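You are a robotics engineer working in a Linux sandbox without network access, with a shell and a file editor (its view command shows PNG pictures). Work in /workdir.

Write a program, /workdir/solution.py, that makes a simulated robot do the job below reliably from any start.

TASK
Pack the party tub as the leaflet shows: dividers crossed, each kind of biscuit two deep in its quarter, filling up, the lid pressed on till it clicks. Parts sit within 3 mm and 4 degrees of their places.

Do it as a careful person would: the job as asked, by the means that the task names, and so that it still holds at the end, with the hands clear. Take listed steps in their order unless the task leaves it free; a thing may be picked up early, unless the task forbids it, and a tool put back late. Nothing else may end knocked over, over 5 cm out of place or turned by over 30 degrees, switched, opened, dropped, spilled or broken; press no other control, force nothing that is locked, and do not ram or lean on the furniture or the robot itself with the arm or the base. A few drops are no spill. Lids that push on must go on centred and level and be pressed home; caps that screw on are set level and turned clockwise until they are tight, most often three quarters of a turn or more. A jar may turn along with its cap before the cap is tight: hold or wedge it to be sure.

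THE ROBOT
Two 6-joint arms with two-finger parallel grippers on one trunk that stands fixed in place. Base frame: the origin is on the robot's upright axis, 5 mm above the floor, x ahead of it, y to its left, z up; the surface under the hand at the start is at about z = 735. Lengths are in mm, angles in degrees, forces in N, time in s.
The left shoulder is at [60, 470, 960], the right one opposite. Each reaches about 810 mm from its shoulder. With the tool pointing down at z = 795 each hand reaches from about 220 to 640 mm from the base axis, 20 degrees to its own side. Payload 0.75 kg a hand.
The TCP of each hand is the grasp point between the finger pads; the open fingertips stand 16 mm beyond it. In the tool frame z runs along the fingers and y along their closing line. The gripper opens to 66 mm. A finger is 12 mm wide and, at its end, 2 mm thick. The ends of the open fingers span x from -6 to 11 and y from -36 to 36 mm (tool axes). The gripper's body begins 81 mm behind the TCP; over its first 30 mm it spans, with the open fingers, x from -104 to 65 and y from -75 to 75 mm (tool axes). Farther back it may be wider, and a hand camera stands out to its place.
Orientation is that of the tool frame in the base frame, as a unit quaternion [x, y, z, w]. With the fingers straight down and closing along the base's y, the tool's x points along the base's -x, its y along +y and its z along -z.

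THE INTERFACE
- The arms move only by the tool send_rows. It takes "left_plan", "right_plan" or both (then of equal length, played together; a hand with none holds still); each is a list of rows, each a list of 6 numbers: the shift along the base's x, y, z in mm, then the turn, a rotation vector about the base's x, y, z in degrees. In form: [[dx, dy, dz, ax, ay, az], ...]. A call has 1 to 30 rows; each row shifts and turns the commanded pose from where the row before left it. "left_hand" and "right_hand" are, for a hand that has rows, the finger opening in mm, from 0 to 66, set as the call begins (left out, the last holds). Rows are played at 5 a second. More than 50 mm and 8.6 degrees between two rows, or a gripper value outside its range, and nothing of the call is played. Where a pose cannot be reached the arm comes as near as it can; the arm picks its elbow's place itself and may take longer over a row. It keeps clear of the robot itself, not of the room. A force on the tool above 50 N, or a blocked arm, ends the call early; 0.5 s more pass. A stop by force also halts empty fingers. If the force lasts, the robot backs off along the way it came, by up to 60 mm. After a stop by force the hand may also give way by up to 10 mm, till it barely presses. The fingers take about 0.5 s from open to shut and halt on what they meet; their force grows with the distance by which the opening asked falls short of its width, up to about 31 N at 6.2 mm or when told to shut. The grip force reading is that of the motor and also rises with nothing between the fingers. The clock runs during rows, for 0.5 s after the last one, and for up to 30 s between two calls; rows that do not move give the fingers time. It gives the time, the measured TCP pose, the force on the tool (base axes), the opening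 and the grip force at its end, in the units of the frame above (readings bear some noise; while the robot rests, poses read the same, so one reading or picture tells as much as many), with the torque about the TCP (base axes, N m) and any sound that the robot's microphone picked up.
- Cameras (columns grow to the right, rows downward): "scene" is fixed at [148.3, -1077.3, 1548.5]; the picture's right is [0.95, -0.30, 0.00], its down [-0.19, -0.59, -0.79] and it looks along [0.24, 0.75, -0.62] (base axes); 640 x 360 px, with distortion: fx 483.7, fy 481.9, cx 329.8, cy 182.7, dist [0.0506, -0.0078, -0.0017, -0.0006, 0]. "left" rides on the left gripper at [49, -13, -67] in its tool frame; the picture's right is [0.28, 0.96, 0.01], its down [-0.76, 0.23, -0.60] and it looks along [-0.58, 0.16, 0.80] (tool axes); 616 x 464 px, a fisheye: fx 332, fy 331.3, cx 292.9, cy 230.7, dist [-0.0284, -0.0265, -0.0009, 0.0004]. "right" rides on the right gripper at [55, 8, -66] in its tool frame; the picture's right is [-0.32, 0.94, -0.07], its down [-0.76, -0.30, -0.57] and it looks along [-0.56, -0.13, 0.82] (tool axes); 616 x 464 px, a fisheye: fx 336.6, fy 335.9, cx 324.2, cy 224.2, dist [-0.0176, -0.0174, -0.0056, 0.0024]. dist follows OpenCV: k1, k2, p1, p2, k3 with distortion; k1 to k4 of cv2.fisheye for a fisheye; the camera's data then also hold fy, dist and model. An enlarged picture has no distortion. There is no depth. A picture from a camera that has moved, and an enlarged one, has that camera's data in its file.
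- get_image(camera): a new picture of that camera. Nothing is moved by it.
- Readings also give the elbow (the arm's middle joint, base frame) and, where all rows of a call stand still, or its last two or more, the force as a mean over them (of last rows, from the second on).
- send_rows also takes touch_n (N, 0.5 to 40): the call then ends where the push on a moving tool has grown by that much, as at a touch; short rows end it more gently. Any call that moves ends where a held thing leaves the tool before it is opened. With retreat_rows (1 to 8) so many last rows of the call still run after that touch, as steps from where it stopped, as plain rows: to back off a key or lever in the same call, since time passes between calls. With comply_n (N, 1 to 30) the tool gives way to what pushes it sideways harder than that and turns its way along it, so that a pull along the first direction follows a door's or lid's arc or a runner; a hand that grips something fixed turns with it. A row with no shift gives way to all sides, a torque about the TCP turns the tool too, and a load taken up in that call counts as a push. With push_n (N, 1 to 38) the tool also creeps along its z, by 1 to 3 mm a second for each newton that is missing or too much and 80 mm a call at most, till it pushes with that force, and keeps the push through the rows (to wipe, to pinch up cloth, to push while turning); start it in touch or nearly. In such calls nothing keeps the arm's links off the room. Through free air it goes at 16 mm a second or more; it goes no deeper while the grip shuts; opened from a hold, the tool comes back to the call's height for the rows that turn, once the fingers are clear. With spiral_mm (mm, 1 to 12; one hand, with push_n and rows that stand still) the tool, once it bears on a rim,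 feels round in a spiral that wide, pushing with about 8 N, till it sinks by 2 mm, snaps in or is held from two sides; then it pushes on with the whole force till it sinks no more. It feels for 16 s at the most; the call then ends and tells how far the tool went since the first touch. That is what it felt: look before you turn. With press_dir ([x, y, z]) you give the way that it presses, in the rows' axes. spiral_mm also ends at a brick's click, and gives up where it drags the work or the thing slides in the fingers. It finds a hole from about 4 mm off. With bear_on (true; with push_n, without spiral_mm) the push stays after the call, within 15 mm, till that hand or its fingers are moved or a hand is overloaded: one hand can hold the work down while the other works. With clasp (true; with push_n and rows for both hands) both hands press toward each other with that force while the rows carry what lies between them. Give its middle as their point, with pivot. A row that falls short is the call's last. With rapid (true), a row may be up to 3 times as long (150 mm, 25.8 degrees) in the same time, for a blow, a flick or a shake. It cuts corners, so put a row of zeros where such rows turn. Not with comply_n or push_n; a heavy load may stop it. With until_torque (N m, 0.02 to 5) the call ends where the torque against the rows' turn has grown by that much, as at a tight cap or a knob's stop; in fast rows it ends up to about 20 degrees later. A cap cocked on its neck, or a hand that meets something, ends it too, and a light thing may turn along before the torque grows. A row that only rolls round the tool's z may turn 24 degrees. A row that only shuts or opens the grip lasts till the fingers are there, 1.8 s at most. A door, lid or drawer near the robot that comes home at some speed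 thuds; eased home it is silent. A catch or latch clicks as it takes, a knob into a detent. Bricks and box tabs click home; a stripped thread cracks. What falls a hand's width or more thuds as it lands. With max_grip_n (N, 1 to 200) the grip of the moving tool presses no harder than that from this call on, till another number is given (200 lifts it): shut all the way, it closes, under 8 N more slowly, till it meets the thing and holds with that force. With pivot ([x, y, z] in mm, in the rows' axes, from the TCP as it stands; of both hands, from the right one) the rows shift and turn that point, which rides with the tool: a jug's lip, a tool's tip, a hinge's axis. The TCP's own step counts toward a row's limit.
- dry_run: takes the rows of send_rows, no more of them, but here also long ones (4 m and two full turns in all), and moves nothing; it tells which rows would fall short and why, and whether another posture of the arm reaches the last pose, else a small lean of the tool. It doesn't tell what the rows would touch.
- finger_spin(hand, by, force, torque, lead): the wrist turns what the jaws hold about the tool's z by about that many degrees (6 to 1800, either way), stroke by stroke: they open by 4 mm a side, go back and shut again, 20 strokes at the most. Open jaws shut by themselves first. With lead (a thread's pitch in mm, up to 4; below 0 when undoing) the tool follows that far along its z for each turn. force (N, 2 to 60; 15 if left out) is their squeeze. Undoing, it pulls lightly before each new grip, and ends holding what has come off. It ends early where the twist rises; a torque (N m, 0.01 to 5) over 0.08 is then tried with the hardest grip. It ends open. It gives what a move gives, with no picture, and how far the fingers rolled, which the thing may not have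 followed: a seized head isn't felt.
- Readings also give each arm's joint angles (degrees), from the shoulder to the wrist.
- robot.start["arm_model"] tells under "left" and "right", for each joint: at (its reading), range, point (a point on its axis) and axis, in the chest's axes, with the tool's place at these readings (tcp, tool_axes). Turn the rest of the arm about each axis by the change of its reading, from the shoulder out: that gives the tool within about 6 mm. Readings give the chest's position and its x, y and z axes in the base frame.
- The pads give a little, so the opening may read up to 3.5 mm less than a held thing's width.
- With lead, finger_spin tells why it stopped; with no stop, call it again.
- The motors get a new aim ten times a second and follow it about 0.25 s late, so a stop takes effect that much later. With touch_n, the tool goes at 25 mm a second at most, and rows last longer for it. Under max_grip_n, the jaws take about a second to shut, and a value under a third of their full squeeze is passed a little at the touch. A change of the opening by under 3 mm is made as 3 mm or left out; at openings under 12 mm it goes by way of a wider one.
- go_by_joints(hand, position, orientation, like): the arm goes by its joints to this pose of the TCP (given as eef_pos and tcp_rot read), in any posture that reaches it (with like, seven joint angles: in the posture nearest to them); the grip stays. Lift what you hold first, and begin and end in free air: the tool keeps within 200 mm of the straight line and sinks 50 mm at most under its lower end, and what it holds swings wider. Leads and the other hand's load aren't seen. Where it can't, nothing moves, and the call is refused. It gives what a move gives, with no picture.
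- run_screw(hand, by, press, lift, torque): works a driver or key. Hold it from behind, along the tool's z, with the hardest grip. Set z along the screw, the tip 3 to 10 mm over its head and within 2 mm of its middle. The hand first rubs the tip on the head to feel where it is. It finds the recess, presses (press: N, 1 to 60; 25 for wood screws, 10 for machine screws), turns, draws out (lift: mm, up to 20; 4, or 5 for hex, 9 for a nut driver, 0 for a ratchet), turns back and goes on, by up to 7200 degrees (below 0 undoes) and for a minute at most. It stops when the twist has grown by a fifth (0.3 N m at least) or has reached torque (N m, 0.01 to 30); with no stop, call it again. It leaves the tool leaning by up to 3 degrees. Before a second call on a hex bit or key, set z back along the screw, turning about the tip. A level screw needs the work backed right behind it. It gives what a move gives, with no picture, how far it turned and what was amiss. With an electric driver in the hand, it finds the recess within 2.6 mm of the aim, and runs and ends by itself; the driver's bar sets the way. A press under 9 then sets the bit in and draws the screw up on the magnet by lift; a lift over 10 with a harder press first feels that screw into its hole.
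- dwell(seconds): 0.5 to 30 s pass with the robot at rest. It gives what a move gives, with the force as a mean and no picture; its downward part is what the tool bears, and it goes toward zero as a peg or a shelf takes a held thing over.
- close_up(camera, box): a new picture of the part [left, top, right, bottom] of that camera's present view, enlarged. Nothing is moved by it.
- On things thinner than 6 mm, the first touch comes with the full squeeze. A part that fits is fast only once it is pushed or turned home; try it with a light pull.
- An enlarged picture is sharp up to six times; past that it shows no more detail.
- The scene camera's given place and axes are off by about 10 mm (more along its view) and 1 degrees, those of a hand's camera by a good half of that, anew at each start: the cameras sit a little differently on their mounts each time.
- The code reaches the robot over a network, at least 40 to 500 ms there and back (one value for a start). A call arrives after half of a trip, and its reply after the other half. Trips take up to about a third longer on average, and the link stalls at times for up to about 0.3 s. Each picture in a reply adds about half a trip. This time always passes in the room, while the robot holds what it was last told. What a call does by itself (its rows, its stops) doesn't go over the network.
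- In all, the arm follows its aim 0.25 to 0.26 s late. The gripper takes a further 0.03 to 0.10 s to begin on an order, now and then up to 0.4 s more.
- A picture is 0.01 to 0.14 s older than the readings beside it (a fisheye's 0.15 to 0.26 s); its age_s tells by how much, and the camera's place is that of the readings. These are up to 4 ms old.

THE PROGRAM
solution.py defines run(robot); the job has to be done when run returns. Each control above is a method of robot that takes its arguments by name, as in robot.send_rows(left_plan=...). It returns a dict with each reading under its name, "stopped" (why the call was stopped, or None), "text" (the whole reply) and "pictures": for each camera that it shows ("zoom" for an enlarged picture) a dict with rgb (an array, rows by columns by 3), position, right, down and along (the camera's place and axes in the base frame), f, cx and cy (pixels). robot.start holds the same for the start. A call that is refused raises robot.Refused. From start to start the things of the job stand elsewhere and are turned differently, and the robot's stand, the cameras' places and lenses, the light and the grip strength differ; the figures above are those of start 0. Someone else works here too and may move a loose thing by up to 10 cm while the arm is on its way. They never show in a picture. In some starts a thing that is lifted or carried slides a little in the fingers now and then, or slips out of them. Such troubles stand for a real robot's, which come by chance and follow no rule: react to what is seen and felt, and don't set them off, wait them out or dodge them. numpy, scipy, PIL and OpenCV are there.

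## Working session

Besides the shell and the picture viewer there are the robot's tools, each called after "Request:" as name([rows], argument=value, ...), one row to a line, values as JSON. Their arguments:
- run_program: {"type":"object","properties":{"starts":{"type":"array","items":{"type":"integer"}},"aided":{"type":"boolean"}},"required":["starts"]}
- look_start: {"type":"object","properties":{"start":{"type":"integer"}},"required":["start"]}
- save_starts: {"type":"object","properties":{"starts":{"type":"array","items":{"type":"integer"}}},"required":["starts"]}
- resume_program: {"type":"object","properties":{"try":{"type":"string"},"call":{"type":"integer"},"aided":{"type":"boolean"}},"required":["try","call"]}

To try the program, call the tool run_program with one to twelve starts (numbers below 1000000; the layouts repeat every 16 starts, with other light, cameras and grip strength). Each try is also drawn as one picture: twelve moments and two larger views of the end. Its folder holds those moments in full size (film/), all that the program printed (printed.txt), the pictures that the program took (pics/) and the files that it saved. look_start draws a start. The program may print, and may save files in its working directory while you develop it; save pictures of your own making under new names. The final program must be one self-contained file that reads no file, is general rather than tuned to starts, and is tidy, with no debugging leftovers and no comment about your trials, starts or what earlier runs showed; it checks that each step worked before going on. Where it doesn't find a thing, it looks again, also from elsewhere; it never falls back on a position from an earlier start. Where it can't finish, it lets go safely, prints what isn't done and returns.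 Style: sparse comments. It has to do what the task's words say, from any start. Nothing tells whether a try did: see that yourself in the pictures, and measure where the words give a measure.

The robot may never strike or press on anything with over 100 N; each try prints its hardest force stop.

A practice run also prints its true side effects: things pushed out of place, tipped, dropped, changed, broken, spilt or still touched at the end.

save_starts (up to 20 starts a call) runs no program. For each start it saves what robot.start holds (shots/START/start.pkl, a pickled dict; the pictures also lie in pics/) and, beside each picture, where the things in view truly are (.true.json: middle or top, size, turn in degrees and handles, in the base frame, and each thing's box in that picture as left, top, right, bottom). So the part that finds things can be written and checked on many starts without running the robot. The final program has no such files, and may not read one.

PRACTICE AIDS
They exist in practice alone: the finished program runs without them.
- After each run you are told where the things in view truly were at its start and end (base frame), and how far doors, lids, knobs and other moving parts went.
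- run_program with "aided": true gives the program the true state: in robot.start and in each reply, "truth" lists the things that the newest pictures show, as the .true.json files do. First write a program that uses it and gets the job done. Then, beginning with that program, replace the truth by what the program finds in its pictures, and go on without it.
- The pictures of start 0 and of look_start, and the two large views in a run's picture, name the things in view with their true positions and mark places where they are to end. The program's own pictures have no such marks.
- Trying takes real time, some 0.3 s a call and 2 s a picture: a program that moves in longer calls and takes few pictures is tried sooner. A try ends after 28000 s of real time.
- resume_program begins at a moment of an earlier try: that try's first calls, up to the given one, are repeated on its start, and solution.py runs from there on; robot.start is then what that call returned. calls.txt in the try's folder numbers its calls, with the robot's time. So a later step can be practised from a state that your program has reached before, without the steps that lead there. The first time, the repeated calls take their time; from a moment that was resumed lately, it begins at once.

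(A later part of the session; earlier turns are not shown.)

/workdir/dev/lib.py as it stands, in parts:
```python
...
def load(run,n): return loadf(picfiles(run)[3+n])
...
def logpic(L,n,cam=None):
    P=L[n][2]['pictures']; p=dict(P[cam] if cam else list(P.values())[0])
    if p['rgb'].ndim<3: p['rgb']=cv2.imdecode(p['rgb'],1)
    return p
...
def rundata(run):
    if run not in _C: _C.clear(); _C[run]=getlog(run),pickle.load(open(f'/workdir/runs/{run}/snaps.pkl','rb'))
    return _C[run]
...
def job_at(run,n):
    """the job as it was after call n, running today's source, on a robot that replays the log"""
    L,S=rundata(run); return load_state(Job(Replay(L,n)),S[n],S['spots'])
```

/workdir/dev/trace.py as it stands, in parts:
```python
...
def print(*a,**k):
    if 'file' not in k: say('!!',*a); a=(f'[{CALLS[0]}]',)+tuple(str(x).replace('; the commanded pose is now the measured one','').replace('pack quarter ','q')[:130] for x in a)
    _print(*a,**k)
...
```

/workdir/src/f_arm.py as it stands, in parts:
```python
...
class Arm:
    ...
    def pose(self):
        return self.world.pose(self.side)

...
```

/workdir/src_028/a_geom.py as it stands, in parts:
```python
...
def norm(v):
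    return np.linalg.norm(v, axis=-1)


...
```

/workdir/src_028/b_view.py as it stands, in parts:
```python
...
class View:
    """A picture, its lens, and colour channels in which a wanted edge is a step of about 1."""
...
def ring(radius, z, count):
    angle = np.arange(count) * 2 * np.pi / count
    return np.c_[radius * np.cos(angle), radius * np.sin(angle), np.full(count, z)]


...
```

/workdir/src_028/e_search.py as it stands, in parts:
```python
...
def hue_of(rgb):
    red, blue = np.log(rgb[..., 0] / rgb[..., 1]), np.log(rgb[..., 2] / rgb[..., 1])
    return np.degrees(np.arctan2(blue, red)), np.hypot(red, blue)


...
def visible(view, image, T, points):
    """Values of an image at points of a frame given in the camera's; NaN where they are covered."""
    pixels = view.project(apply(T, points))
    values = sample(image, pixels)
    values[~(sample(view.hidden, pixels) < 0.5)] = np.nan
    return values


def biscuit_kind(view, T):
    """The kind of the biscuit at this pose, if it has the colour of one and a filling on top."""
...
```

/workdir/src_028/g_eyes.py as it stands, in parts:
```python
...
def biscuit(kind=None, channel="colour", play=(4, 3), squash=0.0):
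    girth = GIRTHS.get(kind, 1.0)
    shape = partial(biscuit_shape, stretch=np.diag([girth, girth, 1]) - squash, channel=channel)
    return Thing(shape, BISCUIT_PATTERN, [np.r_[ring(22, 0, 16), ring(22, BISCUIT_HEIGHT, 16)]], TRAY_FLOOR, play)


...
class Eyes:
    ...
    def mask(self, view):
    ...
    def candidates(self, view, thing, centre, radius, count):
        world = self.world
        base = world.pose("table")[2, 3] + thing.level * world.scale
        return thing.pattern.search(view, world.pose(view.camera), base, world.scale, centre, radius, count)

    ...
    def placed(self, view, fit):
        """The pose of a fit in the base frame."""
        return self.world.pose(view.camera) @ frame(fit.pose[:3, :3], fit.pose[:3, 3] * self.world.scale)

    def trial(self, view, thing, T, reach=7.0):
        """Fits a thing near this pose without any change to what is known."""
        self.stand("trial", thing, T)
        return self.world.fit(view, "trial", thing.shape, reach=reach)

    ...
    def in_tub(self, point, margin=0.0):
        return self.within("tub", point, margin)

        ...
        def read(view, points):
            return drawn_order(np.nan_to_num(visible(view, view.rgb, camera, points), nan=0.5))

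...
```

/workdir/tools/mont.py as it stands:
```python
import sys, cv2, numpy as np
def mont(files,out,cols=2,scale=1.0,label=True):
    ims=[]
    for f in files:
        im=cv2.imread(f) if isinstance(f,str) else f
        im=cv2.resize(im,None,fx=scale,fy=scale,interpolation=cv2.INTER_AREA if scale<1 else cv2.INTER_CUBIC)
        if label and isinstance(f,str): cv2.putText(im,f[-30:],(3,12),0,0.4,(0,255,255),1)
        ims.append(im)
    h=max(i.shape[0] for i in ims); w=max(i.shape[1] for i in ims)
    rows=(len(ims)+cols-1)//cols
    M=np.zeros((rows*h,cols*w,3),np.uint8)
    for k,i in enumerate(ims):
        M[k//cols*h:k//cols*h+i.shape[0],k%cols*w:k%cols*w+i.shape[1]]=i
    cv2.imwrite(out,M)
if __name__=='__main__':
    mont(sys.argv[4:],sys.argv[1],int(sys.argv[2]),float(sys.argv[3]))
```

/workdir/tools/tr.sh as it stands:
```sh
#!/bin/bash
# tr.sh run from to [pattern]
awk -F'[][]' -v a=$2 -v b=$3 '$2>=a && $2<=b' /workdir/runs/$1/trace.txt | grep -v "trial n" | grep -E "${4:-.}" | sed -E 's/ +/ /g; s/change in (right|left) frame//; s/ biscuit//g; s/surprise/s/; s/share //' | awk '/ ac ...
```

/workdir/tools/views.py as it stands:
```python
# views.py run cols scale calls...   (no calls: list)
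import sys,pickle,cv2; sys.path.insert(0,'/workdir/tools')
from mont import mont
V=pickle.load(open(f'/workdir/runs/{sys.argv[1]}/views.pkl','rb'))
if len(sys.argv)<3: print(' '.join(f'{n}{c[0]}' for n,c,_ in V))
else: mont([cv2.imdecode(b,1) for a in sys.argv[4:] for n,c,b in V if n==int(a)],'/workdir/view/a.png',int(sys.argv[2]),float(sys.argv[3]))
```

View /workdir/view/a.png

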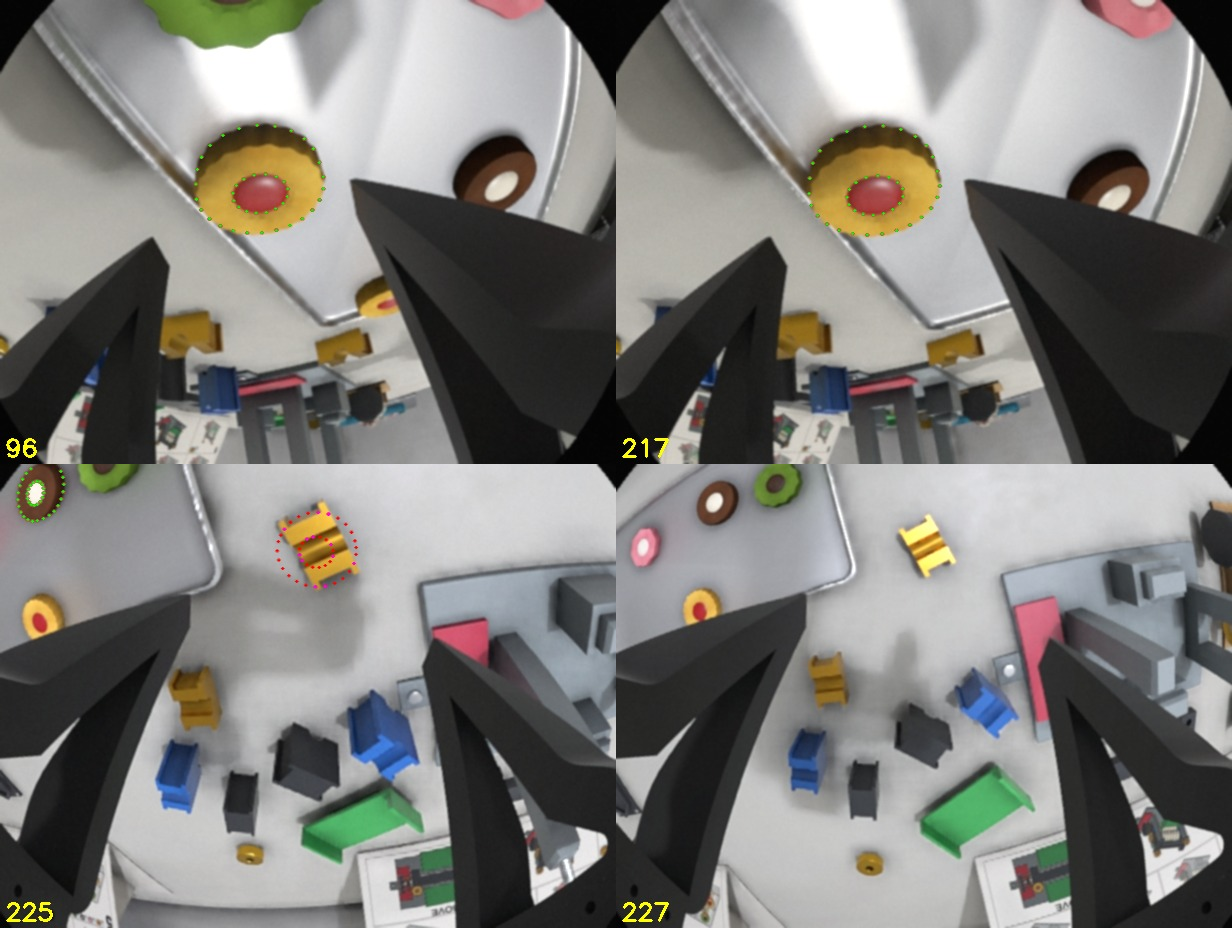

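```bash
cd /workdir && cat dev/revive.py | head -40; cat > dev/kindstat.py <<'EOF'
exec(open('/workdir/dev/lib.py').read())
import re
out=[]
orig=biscuit_kind
for run in sys.argv[2:]:
    L,S=rundata(run)
    calls=[int(re.match(r'\[(\d+)\]',l).group(1)) for l in open(f'runs/{run}/trace.txt') if 'notice_biscuits' in l]
    for n in calls:
        m=max(k for k in S if isinstance(k,int) and k<=n)
        if m<n-1: continue
        job=job_at(run,m)
        p=logpic(L,n); cam=L[n][1]['camera']
        view=job.eyes.mask(View(p,cam))
        truth=[t for t in (L[n][2].get('truth') or []) if 'biscuit' in t['name']]
        e=job.eyes; camera=job.world.pose(cam)
        for score,T in e.candidates(view,biscuit(),camera[:3,3],420,24):
            if score<0.6 or e.in_tub(T[:3,3]): continue
            fit=e.trial(view,biscuit(),T); kind=biscuit_kind(view,fit.pose); P=e.placed(view,fit)[:3,3]
            if kind is None or fit.share<0.6 or fit.count<20: continue
            body,fill=[np.nanmedian(visible(view,view.rgb,fit.pose,pts),0) for pts in (ring(15,11,24),ring(5,9,12))]
            d=min([norm(np.array(t.get('middle') or t.get('top'))[:2]-P[:2]) for t in truth if kind in t['name']],default=999)
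            out.append((run,n,kind,d,score,fit.share,fit.count,*hue_of(body),*np.log(fill/body)))
pickle.dump(out,open(sys.argv[1],'wb'))
EOF
python3 - <<'EOF'
import pickle
L=pickle.load(open('/workdir/runs/035_start71/log.pkl','rb'))
print(L[15][0],L[15][1],str(L[15][2].get('truth'))[:700])
S=pickle.load(open('/workdir/runs/035_start71/snaps.pkl','rb')); print(list(S)[:30])
EOF
```

```text
def load_state(j,S,spots):
    import pickle,zlib
    S=pickle.loads(zlib.decompress(S)); j.world.__dict__.update(S['world']); j.__dict__.update(S['job']); j.spots=spots; j.last_used=j.arms[S['last']]
    for k,a in S['arms'].items(): j.arms[k].__dict__.update(a)
    e=j.eyes; e.loose=set(S['loose']); e.serial=itertools.count(50)
    for n,t in S['things'].items(): e.things[n]=globals()[t] if isinstance(t,str) else divider(t['slot'],t['channel']) if 'slot' in t else biscuit(n.split()[0],t['channel'],squash=np.diag([GIRTHS.get(n.split()[0],1)]*2+[1])-t['stretch'] if 'stretch' in t else 0)
    return j
get_image {'camera': 'left'} [{'name': 'party tub', 'centre': [374.0, -251.0, 769.0], 'size': [150.0, 150.0, 44.0], 'yaw': -99.0, 'tilt': 0, 'foot_top_z': [747.0, 791.0]}, {'name': 'tub divider', 'centre': [292.0, -584.0, 770.0], 'size': [143.0, 3.0, 32.0], 'yaw': 180.0, 'tilt': 0, 'foot_top_z': [754.0, 786.0]}, {'name': 'tub divider', 'centre': [301.0, -615.0, 770.0], 'size': [143.0, 3.0, 32.0], 'yaw': 172.0, 'tilt': 180, 'foot_top_z': [754.0, 786.0]}, {'name': 'pandan biscuit', 'centre': [314.0, 183.0, 756.0], 'size': [39.0, 39.0, 11.0], 'yaw': -94.0, 'tilt': 0, 'foot_top_z': [751.0, 762.0]}, {'name': 'pandan biscuit', 'centre': [366.0, 27.0, 756.0], 'size': [39.0, 39.0, 11.0], 'yaw': 0.0, 'tilt': 0, 'foot_top_z': [75
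[0, 2, 3, 4, 5, 6, 7, 8, 9, 10, 11, 12, 13, 14, 15, 17, 18, 20, 21, 23, 24, 25, 26, 27, 28, 29, 30, 31, 32, 33]
```

```bash
cd /workdir && sed -i "s/np.array(t.get('middle') or t.get('top'))/np.array(t['centre'])/" dev/kindstat.py && export OMP_NUM_THREADS=1 OPENBLAS_NUM_THREADS=1 && (timeout 560 python3 dev/kindstat.py data/ks1.pkl 035_start56 035_start62 035_start63 035_start64 035_start65 035_start66 & timeout 560 python3 dev/kindstat.py data/ks2.pkl 035_start67 035_start68 035_start69 035_start70 035_start71 035_start72; wait) 2>&1 | tail -5; python3 - <<'EOF'
import pickle,numpy as np
np.set_printoptions(precision=2,suppress=True,linewidth=200)
O=pickle.load(open('/workdir/data/ks1.pkl','rb'))+pickle.load(open('/workdir/data/ks2.pkl','rb'))
for kind in ("pandan","butter","chocolate","strawberry"):
    A=np.array([o[3:] for o in O if o[2]==kind],float); A=np.c_[A,A[:,6]-A[:,7]]
    g=A[:,0]<30
    print(kind,g.sum(),'d score share count hue strength r g b r-g'); print(np.percentile(A[g],[0,2,50,98,100],axis=0))
    for o in O:
        if o[2]==kind and o[3]>=30: print('  BAD',o[0],o[1],np.array(o[3:],float))
EOF
```

```text
pandan 294 d score share count hue strength r g b r-g
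[[   0.22    0.61    0.74   22.   -116.66    0.49   -0.53   -1.1    -0.78    0.19]
 [   0.54    0.67    0.76   25.   -113.5     0.58   -0.49   -1.08   -0.49    0.28]
 [   5.42    1.      1.     41.   -106.77    0.83   -0.31   -0.74   -0.06    0.43]
 [  21.34    1.      1.     42.   -103.07    1.05   -0.05   -0.35    0.36    0.61]
 [  28.92    1.      1.     42.   -102.15    1.14    0.07   -0.26    0.45    0.68]]
  BAD 035_start63 3 [  30.84    1.      0.9    38.   -105.17    0.52   -0.24   -0.54   -0.05]
  BAD 035_start65 286 [ 999.      0.8     0.97   38.   -106.3     0.84   -0.21   -0.6     0.15]
  BAD 035_start66 5 [  33.09    1.      0.92   35.   -108.58    0.85   -0.31   -0.68   -0.13]
  BAD 035_start67 3 [  32.11    1.      0.86   36.   -108.06    0.63   -0.38   -0.72   -0.22]
  BAD 035_start68 98 [ 999.      1.      1.     42.   -104.28    0.96   -0.42   -1.01   -0.31]
butter 233 d score share count hue strength r g b r-g
[[  0.28   0.62   0.82  22.   -79.69   0.48  -0.4   -1.51  -1.13   0.29]
 [  1.09   0.67   0.83  26.   -79.14   0.53  -0.36  -1.39  -0.83   0.3 ]
 [  5.05   1.     1.    42.   -73.57   0.7   -0.26  -0.9   -0.23   0.64]
 [ 18.59   1.     1.    42.   -66.84   0.91  -0.17  -0.49   0.16   1.09]
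 [ 26.08   1.     1.    42.   -65.65   0.98  -0.15  -0.46   0.23   1.24]]
  BAD 035_start62 247 [471.5    0.98   0.64  27.   -75.48   0.45  -0.16  -0.25  -0.61]
  BAD 035_start63 3 [ 31.28   1.     0.88  37.   -72.35   0.5   -0.21  -0.72  -0.19]
  BAD 035_start63 15 [129.11   1.     0.74  31.   -73.23   0.74  -0.15  -0.17  -0.24]
  BAD 035_start63 15 [300.6    0.84   0.62  26.   -71.86   0.32  -0.18  -0.28  -0.83]
  BAD 035_start64 14 [ 83.89   0.99   0.67  28.   -77.21   1.02  -0.28  -0.34  -0.61]
  BAD 035_start65 286 [999.     1.     1.    42.   -73.3    0.77  -0.25  -0.77   0.  ]
  BAD 035_start67 3 [ 31.78   1.     0.93  39.   -68.84   0.48  -0.27  -0.71  -0.27]
  BAD 035_start68 98 [999.     1.     1.    42.   -71.88   0.75  -0.29  -1.05  -0.28]
  BAD 035_start70 3 [ 32.45   1.     0.86  36.   -64.72   0.49  -0.19  -0.52   0.05]
  BAD 035_start71 26 [126.35   0.99   0.67  28.   -78.16   1.05  -0.35  -0.44  -0.74]
  BAD 035_start71 26 [126.15   0.68   0.69  29.   -78.01   1.04  -0.32  -0.42  -0.66]
  BAD 035_start71 94 [ 89.76   0.65   0.76  25.   -74.82   1.01  -0.17  -0.17  -0.3 ]
  BAD 035_start71 193 [182.05   0.84   0.62  26.   -73.35   0.91  -0.17  -0.17  -0.39]
  BAD 035_start72 13 [365.56   0.87   0.62  26.   -56.32   0.37  -0.15  -0.22  -0.69]
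  BAD 035_start72 21 [369.48   0.89   0.62  26.   -51.05   0.34  -0.24  -0.29  -0.82]
chocolate 301 d score share count hue strength r g b r-g
[[  0.13   0.6    0.62  20.   -54.99   0.21   0.65   0.87   0.93  -0.51]
 [  0.77   0.67   0.71  24.   -50.58   0.27   0.75   0.99   1.07  -0.46]
 [  5.2    1.     1.    42.   -36.63   0.51   0.91   1.3    1.55  -0.38]
 [ 18.57   1.     1.    42.    -7.44   0.7    1.     1.44   1.8   -0.22]
 [ 28.64   1.     1.    42.     1.56   0.75   1.07   1.49   1.87  -0.19]]
  BAD 035_start65 286 [999.     1.     1.    42.   -40.61   0.57   0.93   1.34   1.64]
  BAD 035_start68 98 [999.     1.     1.    42.   -41.64   0.63   1.02   1.45   1.78]
  BAD 035_start68 98 [999.     1.     0.86  36.   -31.42   0.33   0.8    1.06   1.17]
  BAD 035_start70 3 [31.65  0.97  1.   42.   -5.16  0.26  0.74  0.97  0.96]
strawberry 251 d score share count hue strength r g b r-g
[[ 0.34  0.62  0.76 21.   -7.26  0.32 -0.    0.36  0.28 -0.52]
 [ 0.65  0.66  0.86 26.   -3.5   0.35  0.03  0.38  0.32 -0.49]
 [ 5.44  1.    1.   42.   10.91  0.45  0.07  0.49  0.39 -0.42]
 [20.5   1.    1.   42.   19.17  0.53  0.14  0.56  0.49 -0.31]
 [29.16  1.    1.   42.   20.22  0.56  0.19  0.67  0.6  -0.26]]
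  BAD 035_start65 286 [999.     1.     0.98  41.     8.05   0.43   0.06   0.49   0.39]
  BAD 035_start67 3 [37.63  0.94  0.93 39.   16.9   0.34  0.11  0.39  0.3 ]
  BAD 035_start68 98 [999.     1.     1.    42.     7.89   0.46   0.07   0.51   0.41]
  BAD 035_start70 3 [35.48  0.92  0.98 41.   19.05  0.45  0.06  0.47  0.32]
```

```bash
cd /workdir && tools/tr.sh 035_start71 233 300 "fit left butter 1[1-5]" | cut -c1-150; for r in runs/02[0-9]_* runs/03[0-9]_*; do grep -H -A14 "STRAY" $r/trace.txt 2>/dev/null | grep -E "STRAY|fit (left|right) [a-z]+ biscuit" | sed -E 's/runs\///; s/\/trace.txt.//; s/ +/ /g; s/ biscuit//' | cut -c1-150; done | grep -v 035_start71 | awk '/STRAY/{s=$0; n=0; next} n==0{print s " ||" $0; n=1}' | sed -E 's/\|\|[0-9_a-z]+//; s/at \[[^]]*\]//' | cut -c1-230 | head -40; sed -n '/^def biscuit_shape/,/^def /p' src/c_shapes.py
```

```text
023_start49[193] STRAY butt True [-8.5 35.1 15.3] tilt 103 | true [-23.1 35.1 11.0] 0 [195] fit right butter 2 n12/26 share 0.46 surprise 1.3
023_start51[128] STRAY butt True [-132.0 121.0 8.8] tilt 86 | true [-128.8 133.2 10.0] 0 [131] fit right butter 1 n19/42 share 0.45 surprise 1.8
023_start51[425] STRAY butt True [-125.4 118.9 0.7] tilt 107 | true [-125.7 153.0 23.0] 90 [429] fit right butter 4 n10/26 share 0.38 surprise 1.9
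024_start51[366] STRAY pand  [ 37.3 -34.7 9.2] t5 | true [-99.2 223.6 10.0] t0 [ 37.6 -34.1 10.0] t0 [368] fit right chocolate 5 n42/42 share 1.00 surprise 0.4
034_start56[118] STRAY choc  | true [-27.5 374.8 11.0] t0 [ 66.3 385.4 11.0] t0 [121] fit right butter 1 n33/42 share 0.79 surprise 0.2
034_start56[137] STRAY choc  | true [-27.5 374.8 11.0] t0 [ 66.3 385.4 11.0] t0 [139] fit right pandan 4 n29/31 share 0.94 surprise 0.6
034_start56[348] STRAY stra  [-39.9 -41.3 21.8] t9 | true [-38.8 -41.5 23.0] t0 [-40.4 -39.9 11.0] t0 [350] fit right strawberry 9 n39/42 share 0.93 surprise 0.8
035_start56[115] STRAY choc  | true [-28.5 375.2 11.0] t0 [ 65.4 385.7 11.0] t0 [118] fit right butter 2 n34/42 share 0.81 surprise 0.8
035_start56[134] STRAY choc  | true [-28.5 375.2 11.0] t0 [ 65.4 385.7 11.0] t0 [136] fit right pandan 4 n33/35 share 0.94 surprise 1.2
035_start65[161] STRAY choc  [ 41.0 -40.0 9.2] t3 | true [ 41.4 -39.9 11.0] t0 [ 10.2 228.3 10.0] t0 [163] fit right butter 1 n35/35 share 1.00 surprise 1.4
035_start65[172] STRAY choc  [ 41.6 -40.5 8.9] t1 | true [ 41.4 -39.9 11.0] t0 [ 10.2 228.3 10.0] t0 [174] fit right butter 1 n35/35 share 1.00 surprise 1.1
035_start65[183] STRAY choc  [ 41.2 -40.0 9.1] t2 | true [ 41.4 -39.9 11.0] t0 [ 10.2 228.3 10.0] t0 [185] fit right butter 1 n34/34 share 1.00 surprise 0.8
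035_start65[194] STRAY choc  [ 40.9 -39.9 8.7] t2 | true [ 41.4 -39.9 11.0] t0 [ 10.2 228.3 10.0] t0 [196] fit right butter 1 n35/35 share 1.00 surprise 0.8
035_start65[205] STRAY choc  [ 41.2 -39.8 8.5] t1 | true [ 41.4 -39.9 11.0] t0 [ 10.2 228.3 10.0] t0 [207] fit right butter 1 n35/35 share 1.00 surprise 0.5
035_start65[216] STRAY choc  [ 41.7 -40.6 9.6] t3 | true [ 41.4 -39.9 11.0] t0 [ 10.2 228.3 10.0] t0 [218] fit right butter 1 n35/35 share 1.00 surprise 0.7
035_start65[227] STRAY choc  [ 41.2 -40.2 8.7] t3 | true [ 41.4 -39.9 11.0] t0 [ 10.2 228.3 10.0] t0 [229] fit right butter 1 n35/35 share 1.00 surprise 0.4
035_start65[238] STRAY choc  [ 41.4 -40.9 9.6] t4 | true [ 41.4 -39.9 11.0] t0 [ 10.2 228.3 10.0] t0 [240] fit right butter 1 n35/35 share 1.00 surprise 0.3
035_start65[249] STRAY choc  [ 41.4 -40.0 9.3] t3 | true [ 41.4 -39.9 11.0] t0 [ 10.2 228.3 10.0] t0 [251] fit right butter 1 n35/35 share 1.00 surprise 0.2
035_start67[371] STRAY pand  [ 43.8 -29.6 18.8] t8 [ 37.6 -35.7 9.1] t3 | true [ 45.1 -29.9 21.0] t0 [ 37.4 -36.1 10.0] t0 [373] fit right pandan 10 n41/42 share 0.98 surprise 2.2
035_start67[388] STRAY pand  [ 43.1 -28.2 19.9] t2 [ 36.9 -35.4 8.6] t2 | true [ 43.3 -27.7 21.0] t0 [ 37.5 -35.1 10.0] t0 [390] fit right pandan 12 n38/42 share 0.90 surprise 0.8
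035_start69[595] STRAY butt  [-37.1 35.3 19.6] t1 [-38.4 36.0 9.4] t5 | true [-39.5 37.0 9.0] t0 [-37.6 36.4 20.0] t0 [597] fit right butter 24 n40/42 share 0.95 surprise 0.6
def biscuit_shape(eye, stretch, channel):
    body = np.r_[ring(BISCUIT_RADIUS, 1.6, 24), ring(BISCUIT_RADIUS, 9.8, 24)]
    outline = [(channel, round_outline(body @ stretch, eye), 0.7)]
    if unit(eye)[2] > 0.45:
        outline.append(("any", round_outline(ring(FILLING_RADIUS, 10.5, 16) @ stretch, eye), 0.35))
    return outline


def finger_corners(opening, side, length=40.0):
```

```bash
cd /workdir && grep -n "notice_biscuits" runs/035_start56/trace.txt | head -16 | sed 's/ biscuit//g' | cut -c1-200; grep -c . runs/035_start71/trace.txt; grep -E "^\[(235|250|266|281|298)\]" runs/035_start71/trace.txt | cut -c1-150; python3 tools/views.py 035_start56 3 0.7 11 13 15 21 24 26
```

```text
34:[3]    notice_biscuits -> ['butter 1', 'butter 2', 'pandan 3', 'pandan 4', 'strawberry 5', 'strawberry 6']
62:[5]    notice_biscuits -> ['butter 2', 'butter 1', 'pandan 4', 'strawberry 5', 'strawberry 6']
69:[7]    notice_biscuits -> []
76:[9]    notice_biscuits -> []
98:[11]    notice_biscuits -> ['butter 1']
133:[13]    notice_biscuits -> ['butter 1', 'pandan 4', 'strawberry 5', 'strawberry 6', 'pandan 3', 'chocolate 7', 'butter 2']
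165:[15]    notice_biscuits -> ['butter 1', 'butter 2', 'pandan 4', 'pandan 3', 'strawberry 5', 'strawberry 6']
201:[21]    notice_biscuits -> ['butter 2', 'pandan 4', 'pandan 3', 'strawberry 5', 'strawberry 6', 'butter 1']
225:[24]    notice_biscuits -> ['butter 1', 'pandan 4', 'butter 2', 'strawberry 5', 'strawberry 6', 'chocolate 7']
250:[26]    notice_biscuits -> ['butter 2', 'butter 1', 'pandan 3']
378:[93]    notice_biscuits -> ['pandan 4', 'butter 1', 'butter 2', 'strawberry 5', 'strawberry 6', 'chocolate 7', 'pandan 3']
414:[118]    notice_biscuits -> ['butter 2', 'butter 1', 'pandan 3', 'pandan 4', 'strawberry 5', 'strawberry 6']
442:[120]    notice_biscuits -> ['butter 2', 'butter 1', 'pandan 4', 'strawberry 5', 'strawberry 6']
455:[136]    notice_biscuits -> ['pandan 4']
459:[138]    notice_biscuits -> []
497:[146]    notice_biscuits -> ['butter 1', 'butter 2', 'pandan 4', 'pandan 3', 'strawberry 6', 'chocolate 7', 'strawberry 5', 'chocolate 8']
1399
[235]    fit left  butter biscuit 11 n12/26 share 0.46 surprise 1.5
[250]    fit left  butter biscuit 12 n14/24 share 0.58 surprise 1.0
[266]    fit left  butter biscuit 13 n13/26 share 0.50 surprise 2.0
[281]    fit left  butter biscuit 14 n12/24 share 0.50 surprise 1.6
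[298]    fit left  butter biscuit 15 n14/26 share 0.54 surprise 0.7
```

View /workdir/view/a.png

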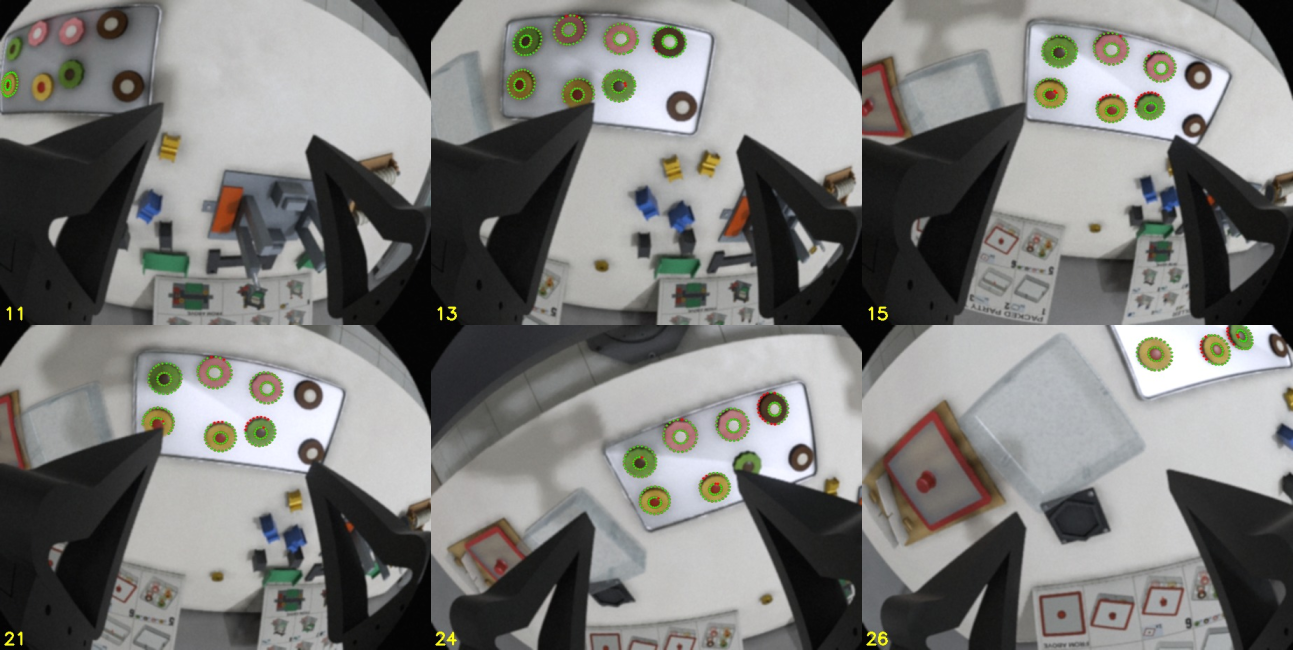

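```bash
cd /workdir && cat > dev/t1.py <<'EOF'
exec(open('/workdir/dev/lib.py').read())
run='035_start56'
L,S=rundata(run)
for n in (11,13,15,21):
    job=job_at(run,n); p=logpic(L,n); cam=L[n][1]['camera']
    view=job.eyes.mask(View(p,cam)); e=job.eyes; camera=job.world.pose(cam)
    for score,T in e.candidates(view,biscuit(),camera[:3,3],420,24):
        if score<0.5: continue
        fit=e.trial(view,biscuit(),T); kind=biscuit_kind(view,fit.pose); P=e.placed(view,fit)[:3,3]
        body,fill=[np.nanmedian(visible(view,view.rgb,fit.pose,pts),0) for pts in (ring(15,11,24),ring(5,9,12))]
        if kind in (None,'chocolate') and fit.share>0.6: print(n,round(score,2),kind,P,round(fit.share,2),fit.count,np.array(hue_of(body)),np.log(fill/body),body)
EOF
python3 dev/t1.py 2>&1 | grep -v Warn; sed -n 40,72p src/e_search.py; sed -n 1,60p src/b_view.py
```

```text
11 1.0 chocolate [ 324.55  156.84  752.67] 1.0 42 [-49.37   0.70] [ 0.96  1.40  1.85] [ 0.25  0.16  0.09]
11 0.99 chocolate [ 409.21  193.33  751.11] 1.0 42 [-51.94   0.70] [ 0.93  1.35  1.82] [ 0.26  0.17  0.10]
11 0.67 None [ 487.21  256.28  740.80] 0.61 20 [-76.52   0.69] [ 0.17  0.13 -0.28] [ 0.67  0.57  0.29]
13 1.0 chocolate [ 324.26  150.10  747.45] 1.0 42 [-43.35   0.49] [ 0.91  1.26  1.57] [ 0.36  0.26  0.18]
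13 0.94 chocolate [ 411.06  190.85  740.43] 0.79 33 [-30.82   0.30] [ 0.83  1.09  1.22] [ 0.40  0.31  0.27]
15 0.99 chocolate [ 323.44  151.96  745.67] 0.71 30 [-36.97   0.41] [ 0.89  1.22  1.44] [ 0.40  0.29  0.22]
15 0.81 chocolate [ 409.39  190.71  746.59] 0.71 30 [-37.20   0.41] [ 0.88  1.20  1.42] [ 0.40  0.28  0.22]
15 0.57 None [ 639.79  279.35  743.77] 0.62 8 [ 130.95    0.70] [-0.08  0.00  0.09] [ 0.23  0.37  0.62]
21 0.86 chocolate [ 322.89  152.24  744.06] 0.71 30 [-25.41   0.29] [ 0.86  1.11  1.22] [ 0.40  0.31  0.28]
            best_yaw[score > best] = yaw
            best = np.maximum(best, score)
        smooth = cv2.GaussianBlur(best, (0, 0), 0.8)
        found = []
        while len(found) < count and smooth.max() > 0.1:
            i, j = np.unravel_index(smooth.argmax(), smooth.shape)
            found.append((best[i, j], frame(rot_z(best_yaw[i, j]), [*(low + self.step * np.array([i, j])), base])))
            cv2.circle(smooth, (int(j), int(i)), int(20 / self.step), 0, -1)
        return found


TUB_PATTERN = Pattern("tint", around([[[73, y, 23], [89, y, 47], [84, y, 0]] for y in np.linspace(-60, 60, 9)], 4),
                      3.0, range(0, 90, 5), (0.94, 1.0, 1.06))
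LID_PATTERN = Pattern("red", around([[[75, y, 10], [90, y, 10], [60, y, 10]] for y in np.linspace(-55, 55, 6)], 4),
                      3.0, range(0, 90, 5), (0.94, 1.0, 1.06))
DIVIDER_PATTERN = Pattern("pale", around([[[x, 0, 17], [x, 14, 17], [x, -14, 17]] for x in np.linspace(6, 70, 9)], 2),
                          1.5, range(0, 180, 3))
RIDGE_PATTERN = Pattern("shine", around([[[x, 0, 34], [x, 4, 34], [x, -4, 34]] for x in np.linspace(6, 70, 9)], 2),
                        1.0, np.arange(0, 180, 1.5))
BISCUIT_PATTERN = Pattern("colour", around([[[r, 0, 8], [28, 0, 5], [28, 0, 5]] for r in (12, 17)], 12), 2.0, [0])


KINDS = ("pandan", "butter", "chocolate", "strawberry")
# front left, front right, back right, back left: in the tub, and as drawn on the leaflet
QUARTERS = 39.4 * np.array([[-1, 1], [-1, -1], [1, -1], [1, 1]])
DRAWN_ANGLES = np.radians([198, 295, 20, 112])


def hue_of(rgb):
    red, blue = np.log(rgb[..., 0] / rgb[..., 1]), np.log(rgb[..., 2] / rgb[..., 1])
    return np.degrees(np.arctan2(blue, red)), np.hypot(red, blue)


# ---------------------------------------------------------------- pictures

def given_pose(picture):
    u, _, vt = np.linalg.svd(np.c_[picture["right"], picture["down"], picture["along"]])
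    return frame(u @ vt, picture["position"])


class View:
    """A picture, its lens, and colour channels in which a wanted edge is a step of about 1."""

    def __init__(self, picture, camera):
        self.camera = camera + " camera"
        self.focal = np.array([picture["f"], picture.get("fy", picture["f"])], float)
        self.centre = np.array([picture["cx"], picture["cy"]], float)
        self.fisheye = picture.get("model") == "fisheye"
        self.dist = picture.get("dist")

        rgb = cv2.GaussianBlur(np.asarray(picture["rgb"], np.float32), (0, 0), 0.7) + 4
        some = rgb[::4, ::4].reshape(-1, 3)
        paleness = some.min(1) * (some.max(1) < 245)
        some = some[paleness >= np.percentile(paleness, 72)]
        self.rgb = rgb / np.median(some, 0)
        self.size = np.array(rgb.shape[1::-1])
        self.hidden = np.zeros(rgb.shape[:2], np.float32)
        r, g, b = cv2.split(self.rgb)
        light = (r + g + b) / 3
        self.channels = {
            "light": light / 0.4,
            "dark": -light / 0.4,
            "shine": np.log(light) / 0.2,
            "tint": np.clip(np.log((b + g) / (2 * r)), -0.12, 0.12) / 0.03,
            "red": (r + b - 2 * g) / (light + 0.03),
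            "pale": -(r - b) / (r + b + 0.03) / 0.25,
            "colour": np.sqrt(((r - g) ** 2 + (g - b) ** 2 + (b - r) ** 2) / 2) / (light + 0.05) / 0.35,
        }
        self.channels["warm"] = -self.channels["tint"]
        murky = (light < 0.3) | (self.channels["colour"] > 0.6)
        self.murky = cv2.dilate(murky.astype(np.float32), np.ones((5, 5), np.uint8))

    def project(self, points):
        """Pixels of points in the camera's frame."""
        x, y, z = np.moveaxis(np.asarray(points, float), -1, 0)
        d = self.dist
        if self.fisheye:
            r = np.hypot(x, y) + 1e-9
            t = np.arctan2(r, z)
            t2 = np.minimum(t, 1.2) ** 2
            gain = t * (1 + t2 * (d[0] + t2 * (d[1] + t2 * (d[2] + t2 * d[3])))) / r
            x, y = x * gain, y * gain
        else:
            x, y = x / np.maximum(z, 1.0), y / np.maximum(z, 1.0)
            if d is not None:
                r2 = np.minimum(x * x + y * y, 2.0)
                gain = 1 + r2 * (d[0] + r2 * (d[1] + r2 * d[4]))
                x, y = (x * gain + 2 * d[2] * x * y + d[3] * (r2 + 2 * x * x),
                        y * gain + d[2] * (r2 + 2 * y * y) + 2 * d[3] * x * y)
        return np.stack([x, y], -1) * self.focal + self.centre

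    def cover(self, channel):
        return self.hidden + self.murky if channel == "tint" else self.hidden
```

```bash
cd /workdir && grep -E "^\[(11|13|15|115|136|138)\]" runs/035_start56/trace.txt | sed -E 's/ +/ /g; s/ biscuit//g' | cut -c1-130 | grep -v accept | head -70; cat src/d_world.py
```

```text
[11] fit left trial n42/42 share 1.00 surprise 1.1
[11] fit left butter 1 n42/42 share 1.00 surprise 1.1
[11] fit left trial n6/42 share 0.14 surprise 0.2
[11] fit left trial n13/42 share 0.31 surprise 0.5
[11] fit left trial n7/34 share 0.21 surprise 0.8
[11] fit left trial n9/42 share 0.21 surprise 1.2
[11] fit left trial n9/42 share 0.21 surprise 0.9
[11] fit left trial n9/42 share 0.21 surprise 0.2
[11] fit left trial n6/42 share 0.14 surprise 0.4
[11] fit left trial n10/42 share 0.24 surprise 0.6
[11] fit left trial n10/42 share 0.24 surprise 0.4
[11] fit left trial n15/33 share 0.45 surprise 0.8
[11] fit left trial n19/33 share 0.58 surprise 1.2
[11] fit left trial n0/0 share 0.00 surprise 0.0
[11] fit left trial n6/42 share 0.14 surprise 0.2
[11] fit left trial n12/42 share 0.29 surprise 0.7
[11] fit left trial n5/16 share 0.31 surprise 0.7
[11] fit left trial n10/42 share 0.24 surprise 0.7
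[11] fit left trial n8/42 share 0.19 surprise 3.0
[11] fit left trial n5/42 share 0.12 surprise 0.3
[11] notice_biscuits -> ['butter 1']
[13] fit left trial n42/42 share 1.00 surprise 0.4
[13] fit left butter 1 n42/42 share 1.00 surprise 1.4
[13] fit left trial n42/42 share 1.00 surprise 0.5
[13] fit left pandan 4 n42/42 share 1.00 surprise 0.7
[13] fit left trial n41/42 share 0.98 surprise 0.4
[13] fit left strawberry 5 n40/42 share 0.95 surprise 0.9
[13] fit left trial n20/42 share 0.48 surprise 2.6
[13] fit left trial n42/42 share 1.00 surprise 0.3
[13] fit left strawberry 6 n42/42 share 1.00 surprise 2.8
[13] fit left trial n41/42 share 0.98 surprise 1.2
[13] fit left pandan 3 n40/42 share 0.95 surprise 2.4
[13] fit left trial n15/42 share 0.36 surprise 0.4
[13] fit left trial n42/42 share 1.00 surprise 0.5
[13] fit left trial n40/42 share 0.95 surprise 0.1
[13] fit left trial n18/42 share 0.43 surprise 1.0
[13] fit left trial n11/42 share 0.26 surprise 1.4
[13] fit left trial n25/42 share 0.60 surprise 0.3
[13] fit left trial n14/42 share 0.33 surprise 1.0
[13] fit left trial n12/42 share 0.29 surprise 1.0
[13] fit left trial n16/38 share 0.42 surprise 0.6
[13] fit left trial n10/42 share 0.24 surprise 0.3
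[13] fit left trial n10/42 share 0.24 surprise 0.3
[13] fit left trial n19/42 share 0.45 surprise 2.1
[13] fit left trial n33/33 share 1.00 surprise 0.3
[13] fit left butter 2 n33/33 share 1.00 surprise 0.4
[13] fit left trial n9/42 share 0.21 surprise 0.3
[13] fit left trial n9/33 share 0.27 surprise 0.6
[13] notice_biscuits -> ['butter 1', 'pandan 4', 'strawberry 5', 'strawberry 6', 'pandan 3', 'chocolate 7', 'butter 2']
[15] fit left trial n39/42 share 0.93 surprise 0.6
[15] fit left butter 1 n40/42 share 0.95 surprise 0.7
[15] fit left trial n38/42 share 0.90 surprise 0.6
[15] fit left butter 2 n37/42 share 0.88 surprise 0.8
[15] fit left trial n42/42 share 1.00 surprise 0.4
[15] fit left pandan 4 n42/42 share 1.00 surprise 1.1
[15] fit left trial n33/42 share 0.79 surprise 0.5
[15] fit left pandan 3 n32/42 share 0.76 surprise 0.8
[15] fit left trial n42/42 share 1.00 surprise 0.2
[15] fit left strawberry 5 n41/42 share 0.98 surprise 1.1
[15] fit left trial n41/42 share 0.98 surprise 0.3
[15] fit left strawberry 6 n41/42 share 0.98 surprise 0.7
[15] fit left trial n16/37 share 0.43 surprise 0.7
[15] fit left trial n29/42 share 0.69 surprise 0.2
[15] fit left trial n19/42 share 0.45 surprise 0.7
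[15] fit left trial n11/42 share 0.26 surprise 0.2
[15] fit left trial n16/42 share 0.38 surprise 0.8
[15] fit left trial n15/42 share 0.36 surprise 0.7
[15] fit left trial n14/42 share 0.33 surprise 0.4
[15] fit left trial n29/42 share 0.69 surprise 0.6
[15] fit left trial n12/42 share 0.29 surprise 0.6
# ---------------------------------------------------------------- kinematics

SHOULDERS = {"left": np.array([60.0, 470.0, 960.0]), "right": np.array([60.0, -470.0, 960.0])}
JOINT_SIGNS = {"left": np.array([-1, 1, 1, -1, 1, -1]), "right": np.ones(6)}
UPPER_ARM, FOREARM, HAND = np.array([59.55, 0.0, 300.0]), 300.0, 199.8


def forward(side, q):
    R = rot_z(q[0]) @ rot_y(q[1])
    p = SHOULDERS[side] + R @ UPPER_ARM
    R = R @ rot_y(q[2])
    p = p + R[:, 2] * FOREARM
    R = R @ rot_z(q[3]) @ rot_y(q[4]) @ rot_z(q[5])
    return frame(R, p + R[:, 2] * HAND)


def wrist_of(side, T):
    return T[:3, 3] - HAND * T[:3, 2] - SHOULDERS[side]


def backward(side, T):
    """Joint angles, elbow up, for a tool pose."""
    wrist, upper = wrist_of(side, T), norm(UPPER_ARM)
    crank = np.arctan2(UPPER_ARM[0], UPPER_ARM[2])
    bend = np.arccos(np.clip((wrist @ wrist - upper ** 2 - FOREARM ** 2) / (2 * upper * FOREARM), -1, 1))
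    lean = np.arctan2(norm(wrist[:2]), wrist[2]) - np.arctan2(FOREARM * np.sin(bend), upper + FOREARM * np.cos(bend))
    arm = np.degrees([np.arctan2(wrist[1], wrist[0]), lean - crank, bend + crank])
    M = (rot_z(arm[0]) @ rot_y(arm[1] + arm[2])).T @ T[:3, :3]
    hand = [np.arctan2(M[1, 2], M[0, 2]), np.arccos(np.clip(M[2, 2], -1, 1)), np.arctan2(M[2, 1], -M[2, 0])]
    return np.r_[arm, np.degrees(hand)]


def read_joints(reply, side):
    """The joint readings, refined by the finer reading of the tool's pose."""
    q = np.delete(np.array(reply[side + "_joint angles"], float), 2) * JOINT_SIGNS[side]
    pose = forward(side, q)
    read = frame(Rotation.from_quat(reply[side + "_tcp_rot"]).as_matrix(), reply[side + "_eef_pos"])
    weight = np.repeat([0.5, 0.85], 3)
    jacobian = np.array([difference(forward(side, q + 0.01 * e), pose) * weight / 0.01 for e in np.eye(6)])
    return q + np.linalg.solve(jacobian @ jacobian.T + np.eye(6), jacobian @ (difference(read, pose) * weight))


# ---------------------------------------------------------------- where things are

def spread(across, up, tilt, turn):
    return np.array([across, across, up, tilt, tilt, turn], float)


ARM_WANDER = spread(1.1, 1.0, 0.3, 0.2)


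class World:
    """A Kalman filter over the errors of the arms and cameras, the parts' scale and the things' poses."""

    def __init__(self, start):
        self.mean, self.cov, self.slots, self.links = np.zeros(0), np.zeros((0, 0)), {}, {}
        self.joints = {side: read_joints(start, side) for side in SHOULDERS}
        self.declare("scale", [0.05])
        self.link("table", None, frame(p=(0, 0, 738)), spread(0, 10, 0.1, 0))
        self.link("scene camera", None, given_pose(start["pictures"]["scene"]), spread(12, 12, 1, 1))
        for side in SHOULDERS:
            self.declare(side + " joints", [1.2, 1.5, 1.5, 2.5, 2.5, 2.5, 4, 4, 4])
            self.declare(side, ARM_WANDER)
            mount = inverse(forward(side, self.joints[side])) @ given_pose(start["pictures"][side])
            self.link(side + " camera", side, mount, spread(6, 6, 0.45, 0.45))

    def __getitem__(self, name):
        return self.mean[self.slots[name]]

    def declare(self, name, deviations):
        """Starts a block of the state afresh, at zero."""
        if name not in self.slots:
            self.slots[name] = np.arange(len(deviations)) + len(self.mean)
            self.mean = np.pad(self.mean, (0, len(deviations)))
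            self.cov = np.pad(self.cov, (0, len(deviations)))
        self.fade(name, 0.0, deviations)

    def fade(self, name, keep, deviations):
        slot = self.slots[name]
        self.mean[slot] *= keep
        self.cov[slot] *= keep
        self.cov[:, slot] *= keep
        self.cov[slot, slot] += np.square(deviations)

    def link(self, name, parent, anchor, deviations):
        self.links[name] = parent, anchor
        self.declare(name, deviations)

    def moved(self, side, joints):
        keep = np.exp(-norm(joints - self.joints[side]) / 60)
        self.fade(side, keep, ARM_WANDER * np.sqrt(1 - keep ** 2))
        self.joints[side] = joints

    @property
    def scale(self):
        return 1 + self["scale"][0]

    def pose(self, name, seen_from=None):
        if seen_from is not None:
            return inverse(self.pose(seen_from)) @ self.pose(name)
        if name is None:
            return np.eye(4)
        if name in SHOULDERS:
            error = self[name + " joints"]
            return nudged(shifted(forward(name, self.joints[name] + error[:6]), error[6:]), self[name])
        parent, anchor = self.links[name]
        return self.pose(parent) @ nudged(anchor, self[name])

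    def joints_for(self, side, T):
        """The readings at which the tool truly has this pose."""
        error = self[side + " joints"]
        return backward(side, shifted(nudged(T, -self[side]), -error[6:])) - error[:6]

    def chain(self, name):
        if name in SHOULDERS:
            return [name, name + " joints"]
        return [] if name is None else [name] + self.chain(self.links[name][0])

    def expect(self, name, seen_from):
        """A relative pose, shrunk to the shapes' size, and its derivative by the state."""
        def relative():
            T = self.pose(name, seen_from)
            return T if name in SHOULDERS else frame(T[:3, :3], T[:3, 3] / self.scale)

        pose, jacobian = relative(), np.zeros((6, len(self.mean)))
        for block in {"scale"} | (set(self.chain(name)) ^ set(self.chain(seen_from))):
            for i in self.slots[block]:
                self.mean[i] += 1e-4
                jacobian[:, i] = difference(relative(), pose) / 1e-4
                self.mean[i] -= 1e-4
        return pose, jacobian

    def doubt(self, name, seen_from):
        """Standard deviations of a relative pose."""
        _, jacobian = self.expect(name, seen_from)
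        return np.sqrt(np.diag(jacobian @ self.cov @ jacobian.T))

    def fit(self, view, name, shape, start=None, reach=None):
        expected, jacobian = self.expect(name, view.camera)
        cov = jacobian @ self.cov @ jacobian.T + np.diag(np.square(spread(0.1, 0.1, 0.03, 0.03)))
        if reach is None:
            reach = np.clip(2.5 * np.sqrt(cov[0, 0] + cov[1, 1]), 2.0, 12.0)
        return Fit(view, shape, expected if start is None else start, expected, cov, reach)

    def accept(self, view, name, fit):
        expected, jacobian = self.expect(name, view.camera)
        cross = self.cov @ jacobian.T
        gain = cross @ np.linalg.inv(np.eye(6) + fit.information @ jacobian @ cross)
        self.mean -= gain @ (fit.information @ difference(expected, fit.pose) + fit.pull)
        self.cov -= gain @ fit.information @ cross.T
        self.cov = (self.cov + self.cov.T) / 2
```

```bash
cd /workdir && tools/tr.sh 035_start56 88 147 "==|!!|STRAY|notice" | cut -c1-170; python3 tools/views.py 035_start56 | cut -c100-330; python3 tools/views.py 035_start56 3 0.7 93 111 113 115 130 134
```

```text
[88] == look_into_tub right
[90] == pack_biscuits
[90] == find_stray chocolate
[93] notice_biscuits -> ['pandan 4', 'butter 1', 'butter 2', 'strawberry 5', 'strawberry 6', 'chocolate 7', 'pandan 3']
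[93] == inspect chocolate
[101] STRAY choc at [ -2.7 161.6 15.3] | true [-28.5 375.2 11.0] t0 [ 65.4 385.7 11.0] t0
[101] == inspect chocolate
[108] STRAY choc at [ 29.4 242.7 15.3] | true [-28.5 375.2 11.0] t0 [ 65.4 385.7 11.0] t0
[108] == inspect chocolate
[115] STRAY choc at [-20.8 259.7 4.2] | true [-28.5 375.2 11.0] t0 [ 65.4 385.7 11.0] t0
[118] notice_biscuits -> ['butter 2', 'butter 1', 'pandan 3', 'pandan 4', 'strawberry 5', 'strawberry 6']
[120] notice_biscuits -> ['butter 2', 'butter 1', 'pandan 4', 'strawberry 5', 'strawberry 6']
[120] == inspect chocolate
[127] STRAY choc at [ -68.3 -215.3 15.5] | true [-28.5 375.2 11.0] t0 [ 65.4 385.7 11.0] t0
[127] == inspect chocolate
[134] STRAY choc at [ 27.3 -201.5 15.6] | true [-28.5 375.2 11.0] t0 [ 65.4 385.7 11.0] t0
[136] notice_biscuits -> ['pandan 4']
[138] notice_biscuits -> []
[138] == inspect chocolate
[144] STRAY choc at [ -69.3 -301.2 15.7] | true [-28.5 375.2 11.0] t0 [ 65.4 385.7 11.0] t0
[146] notice_biscuits -> ['butter 1', 'butter 2', 'pandan 4', 'pandan 3', 'strawberry 6', 'chocolate 7', 'strawberry 5', 'chocolate 8']
[146] == fetch_biscuit 0
r 66r 69r 71r 78r 82r 90r 93l 96r 98r 101r 104l 106l 108l 110l 112l 115l 118r 120r 122r 124r 127r 129r 131r 134r 136r 138r 140r 142r 144r 146l 149r 151r 159r 161r 166r 168r 170r 184r 186r 192r 195l 198l 204l 212r 214r 220r 222r 227
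```

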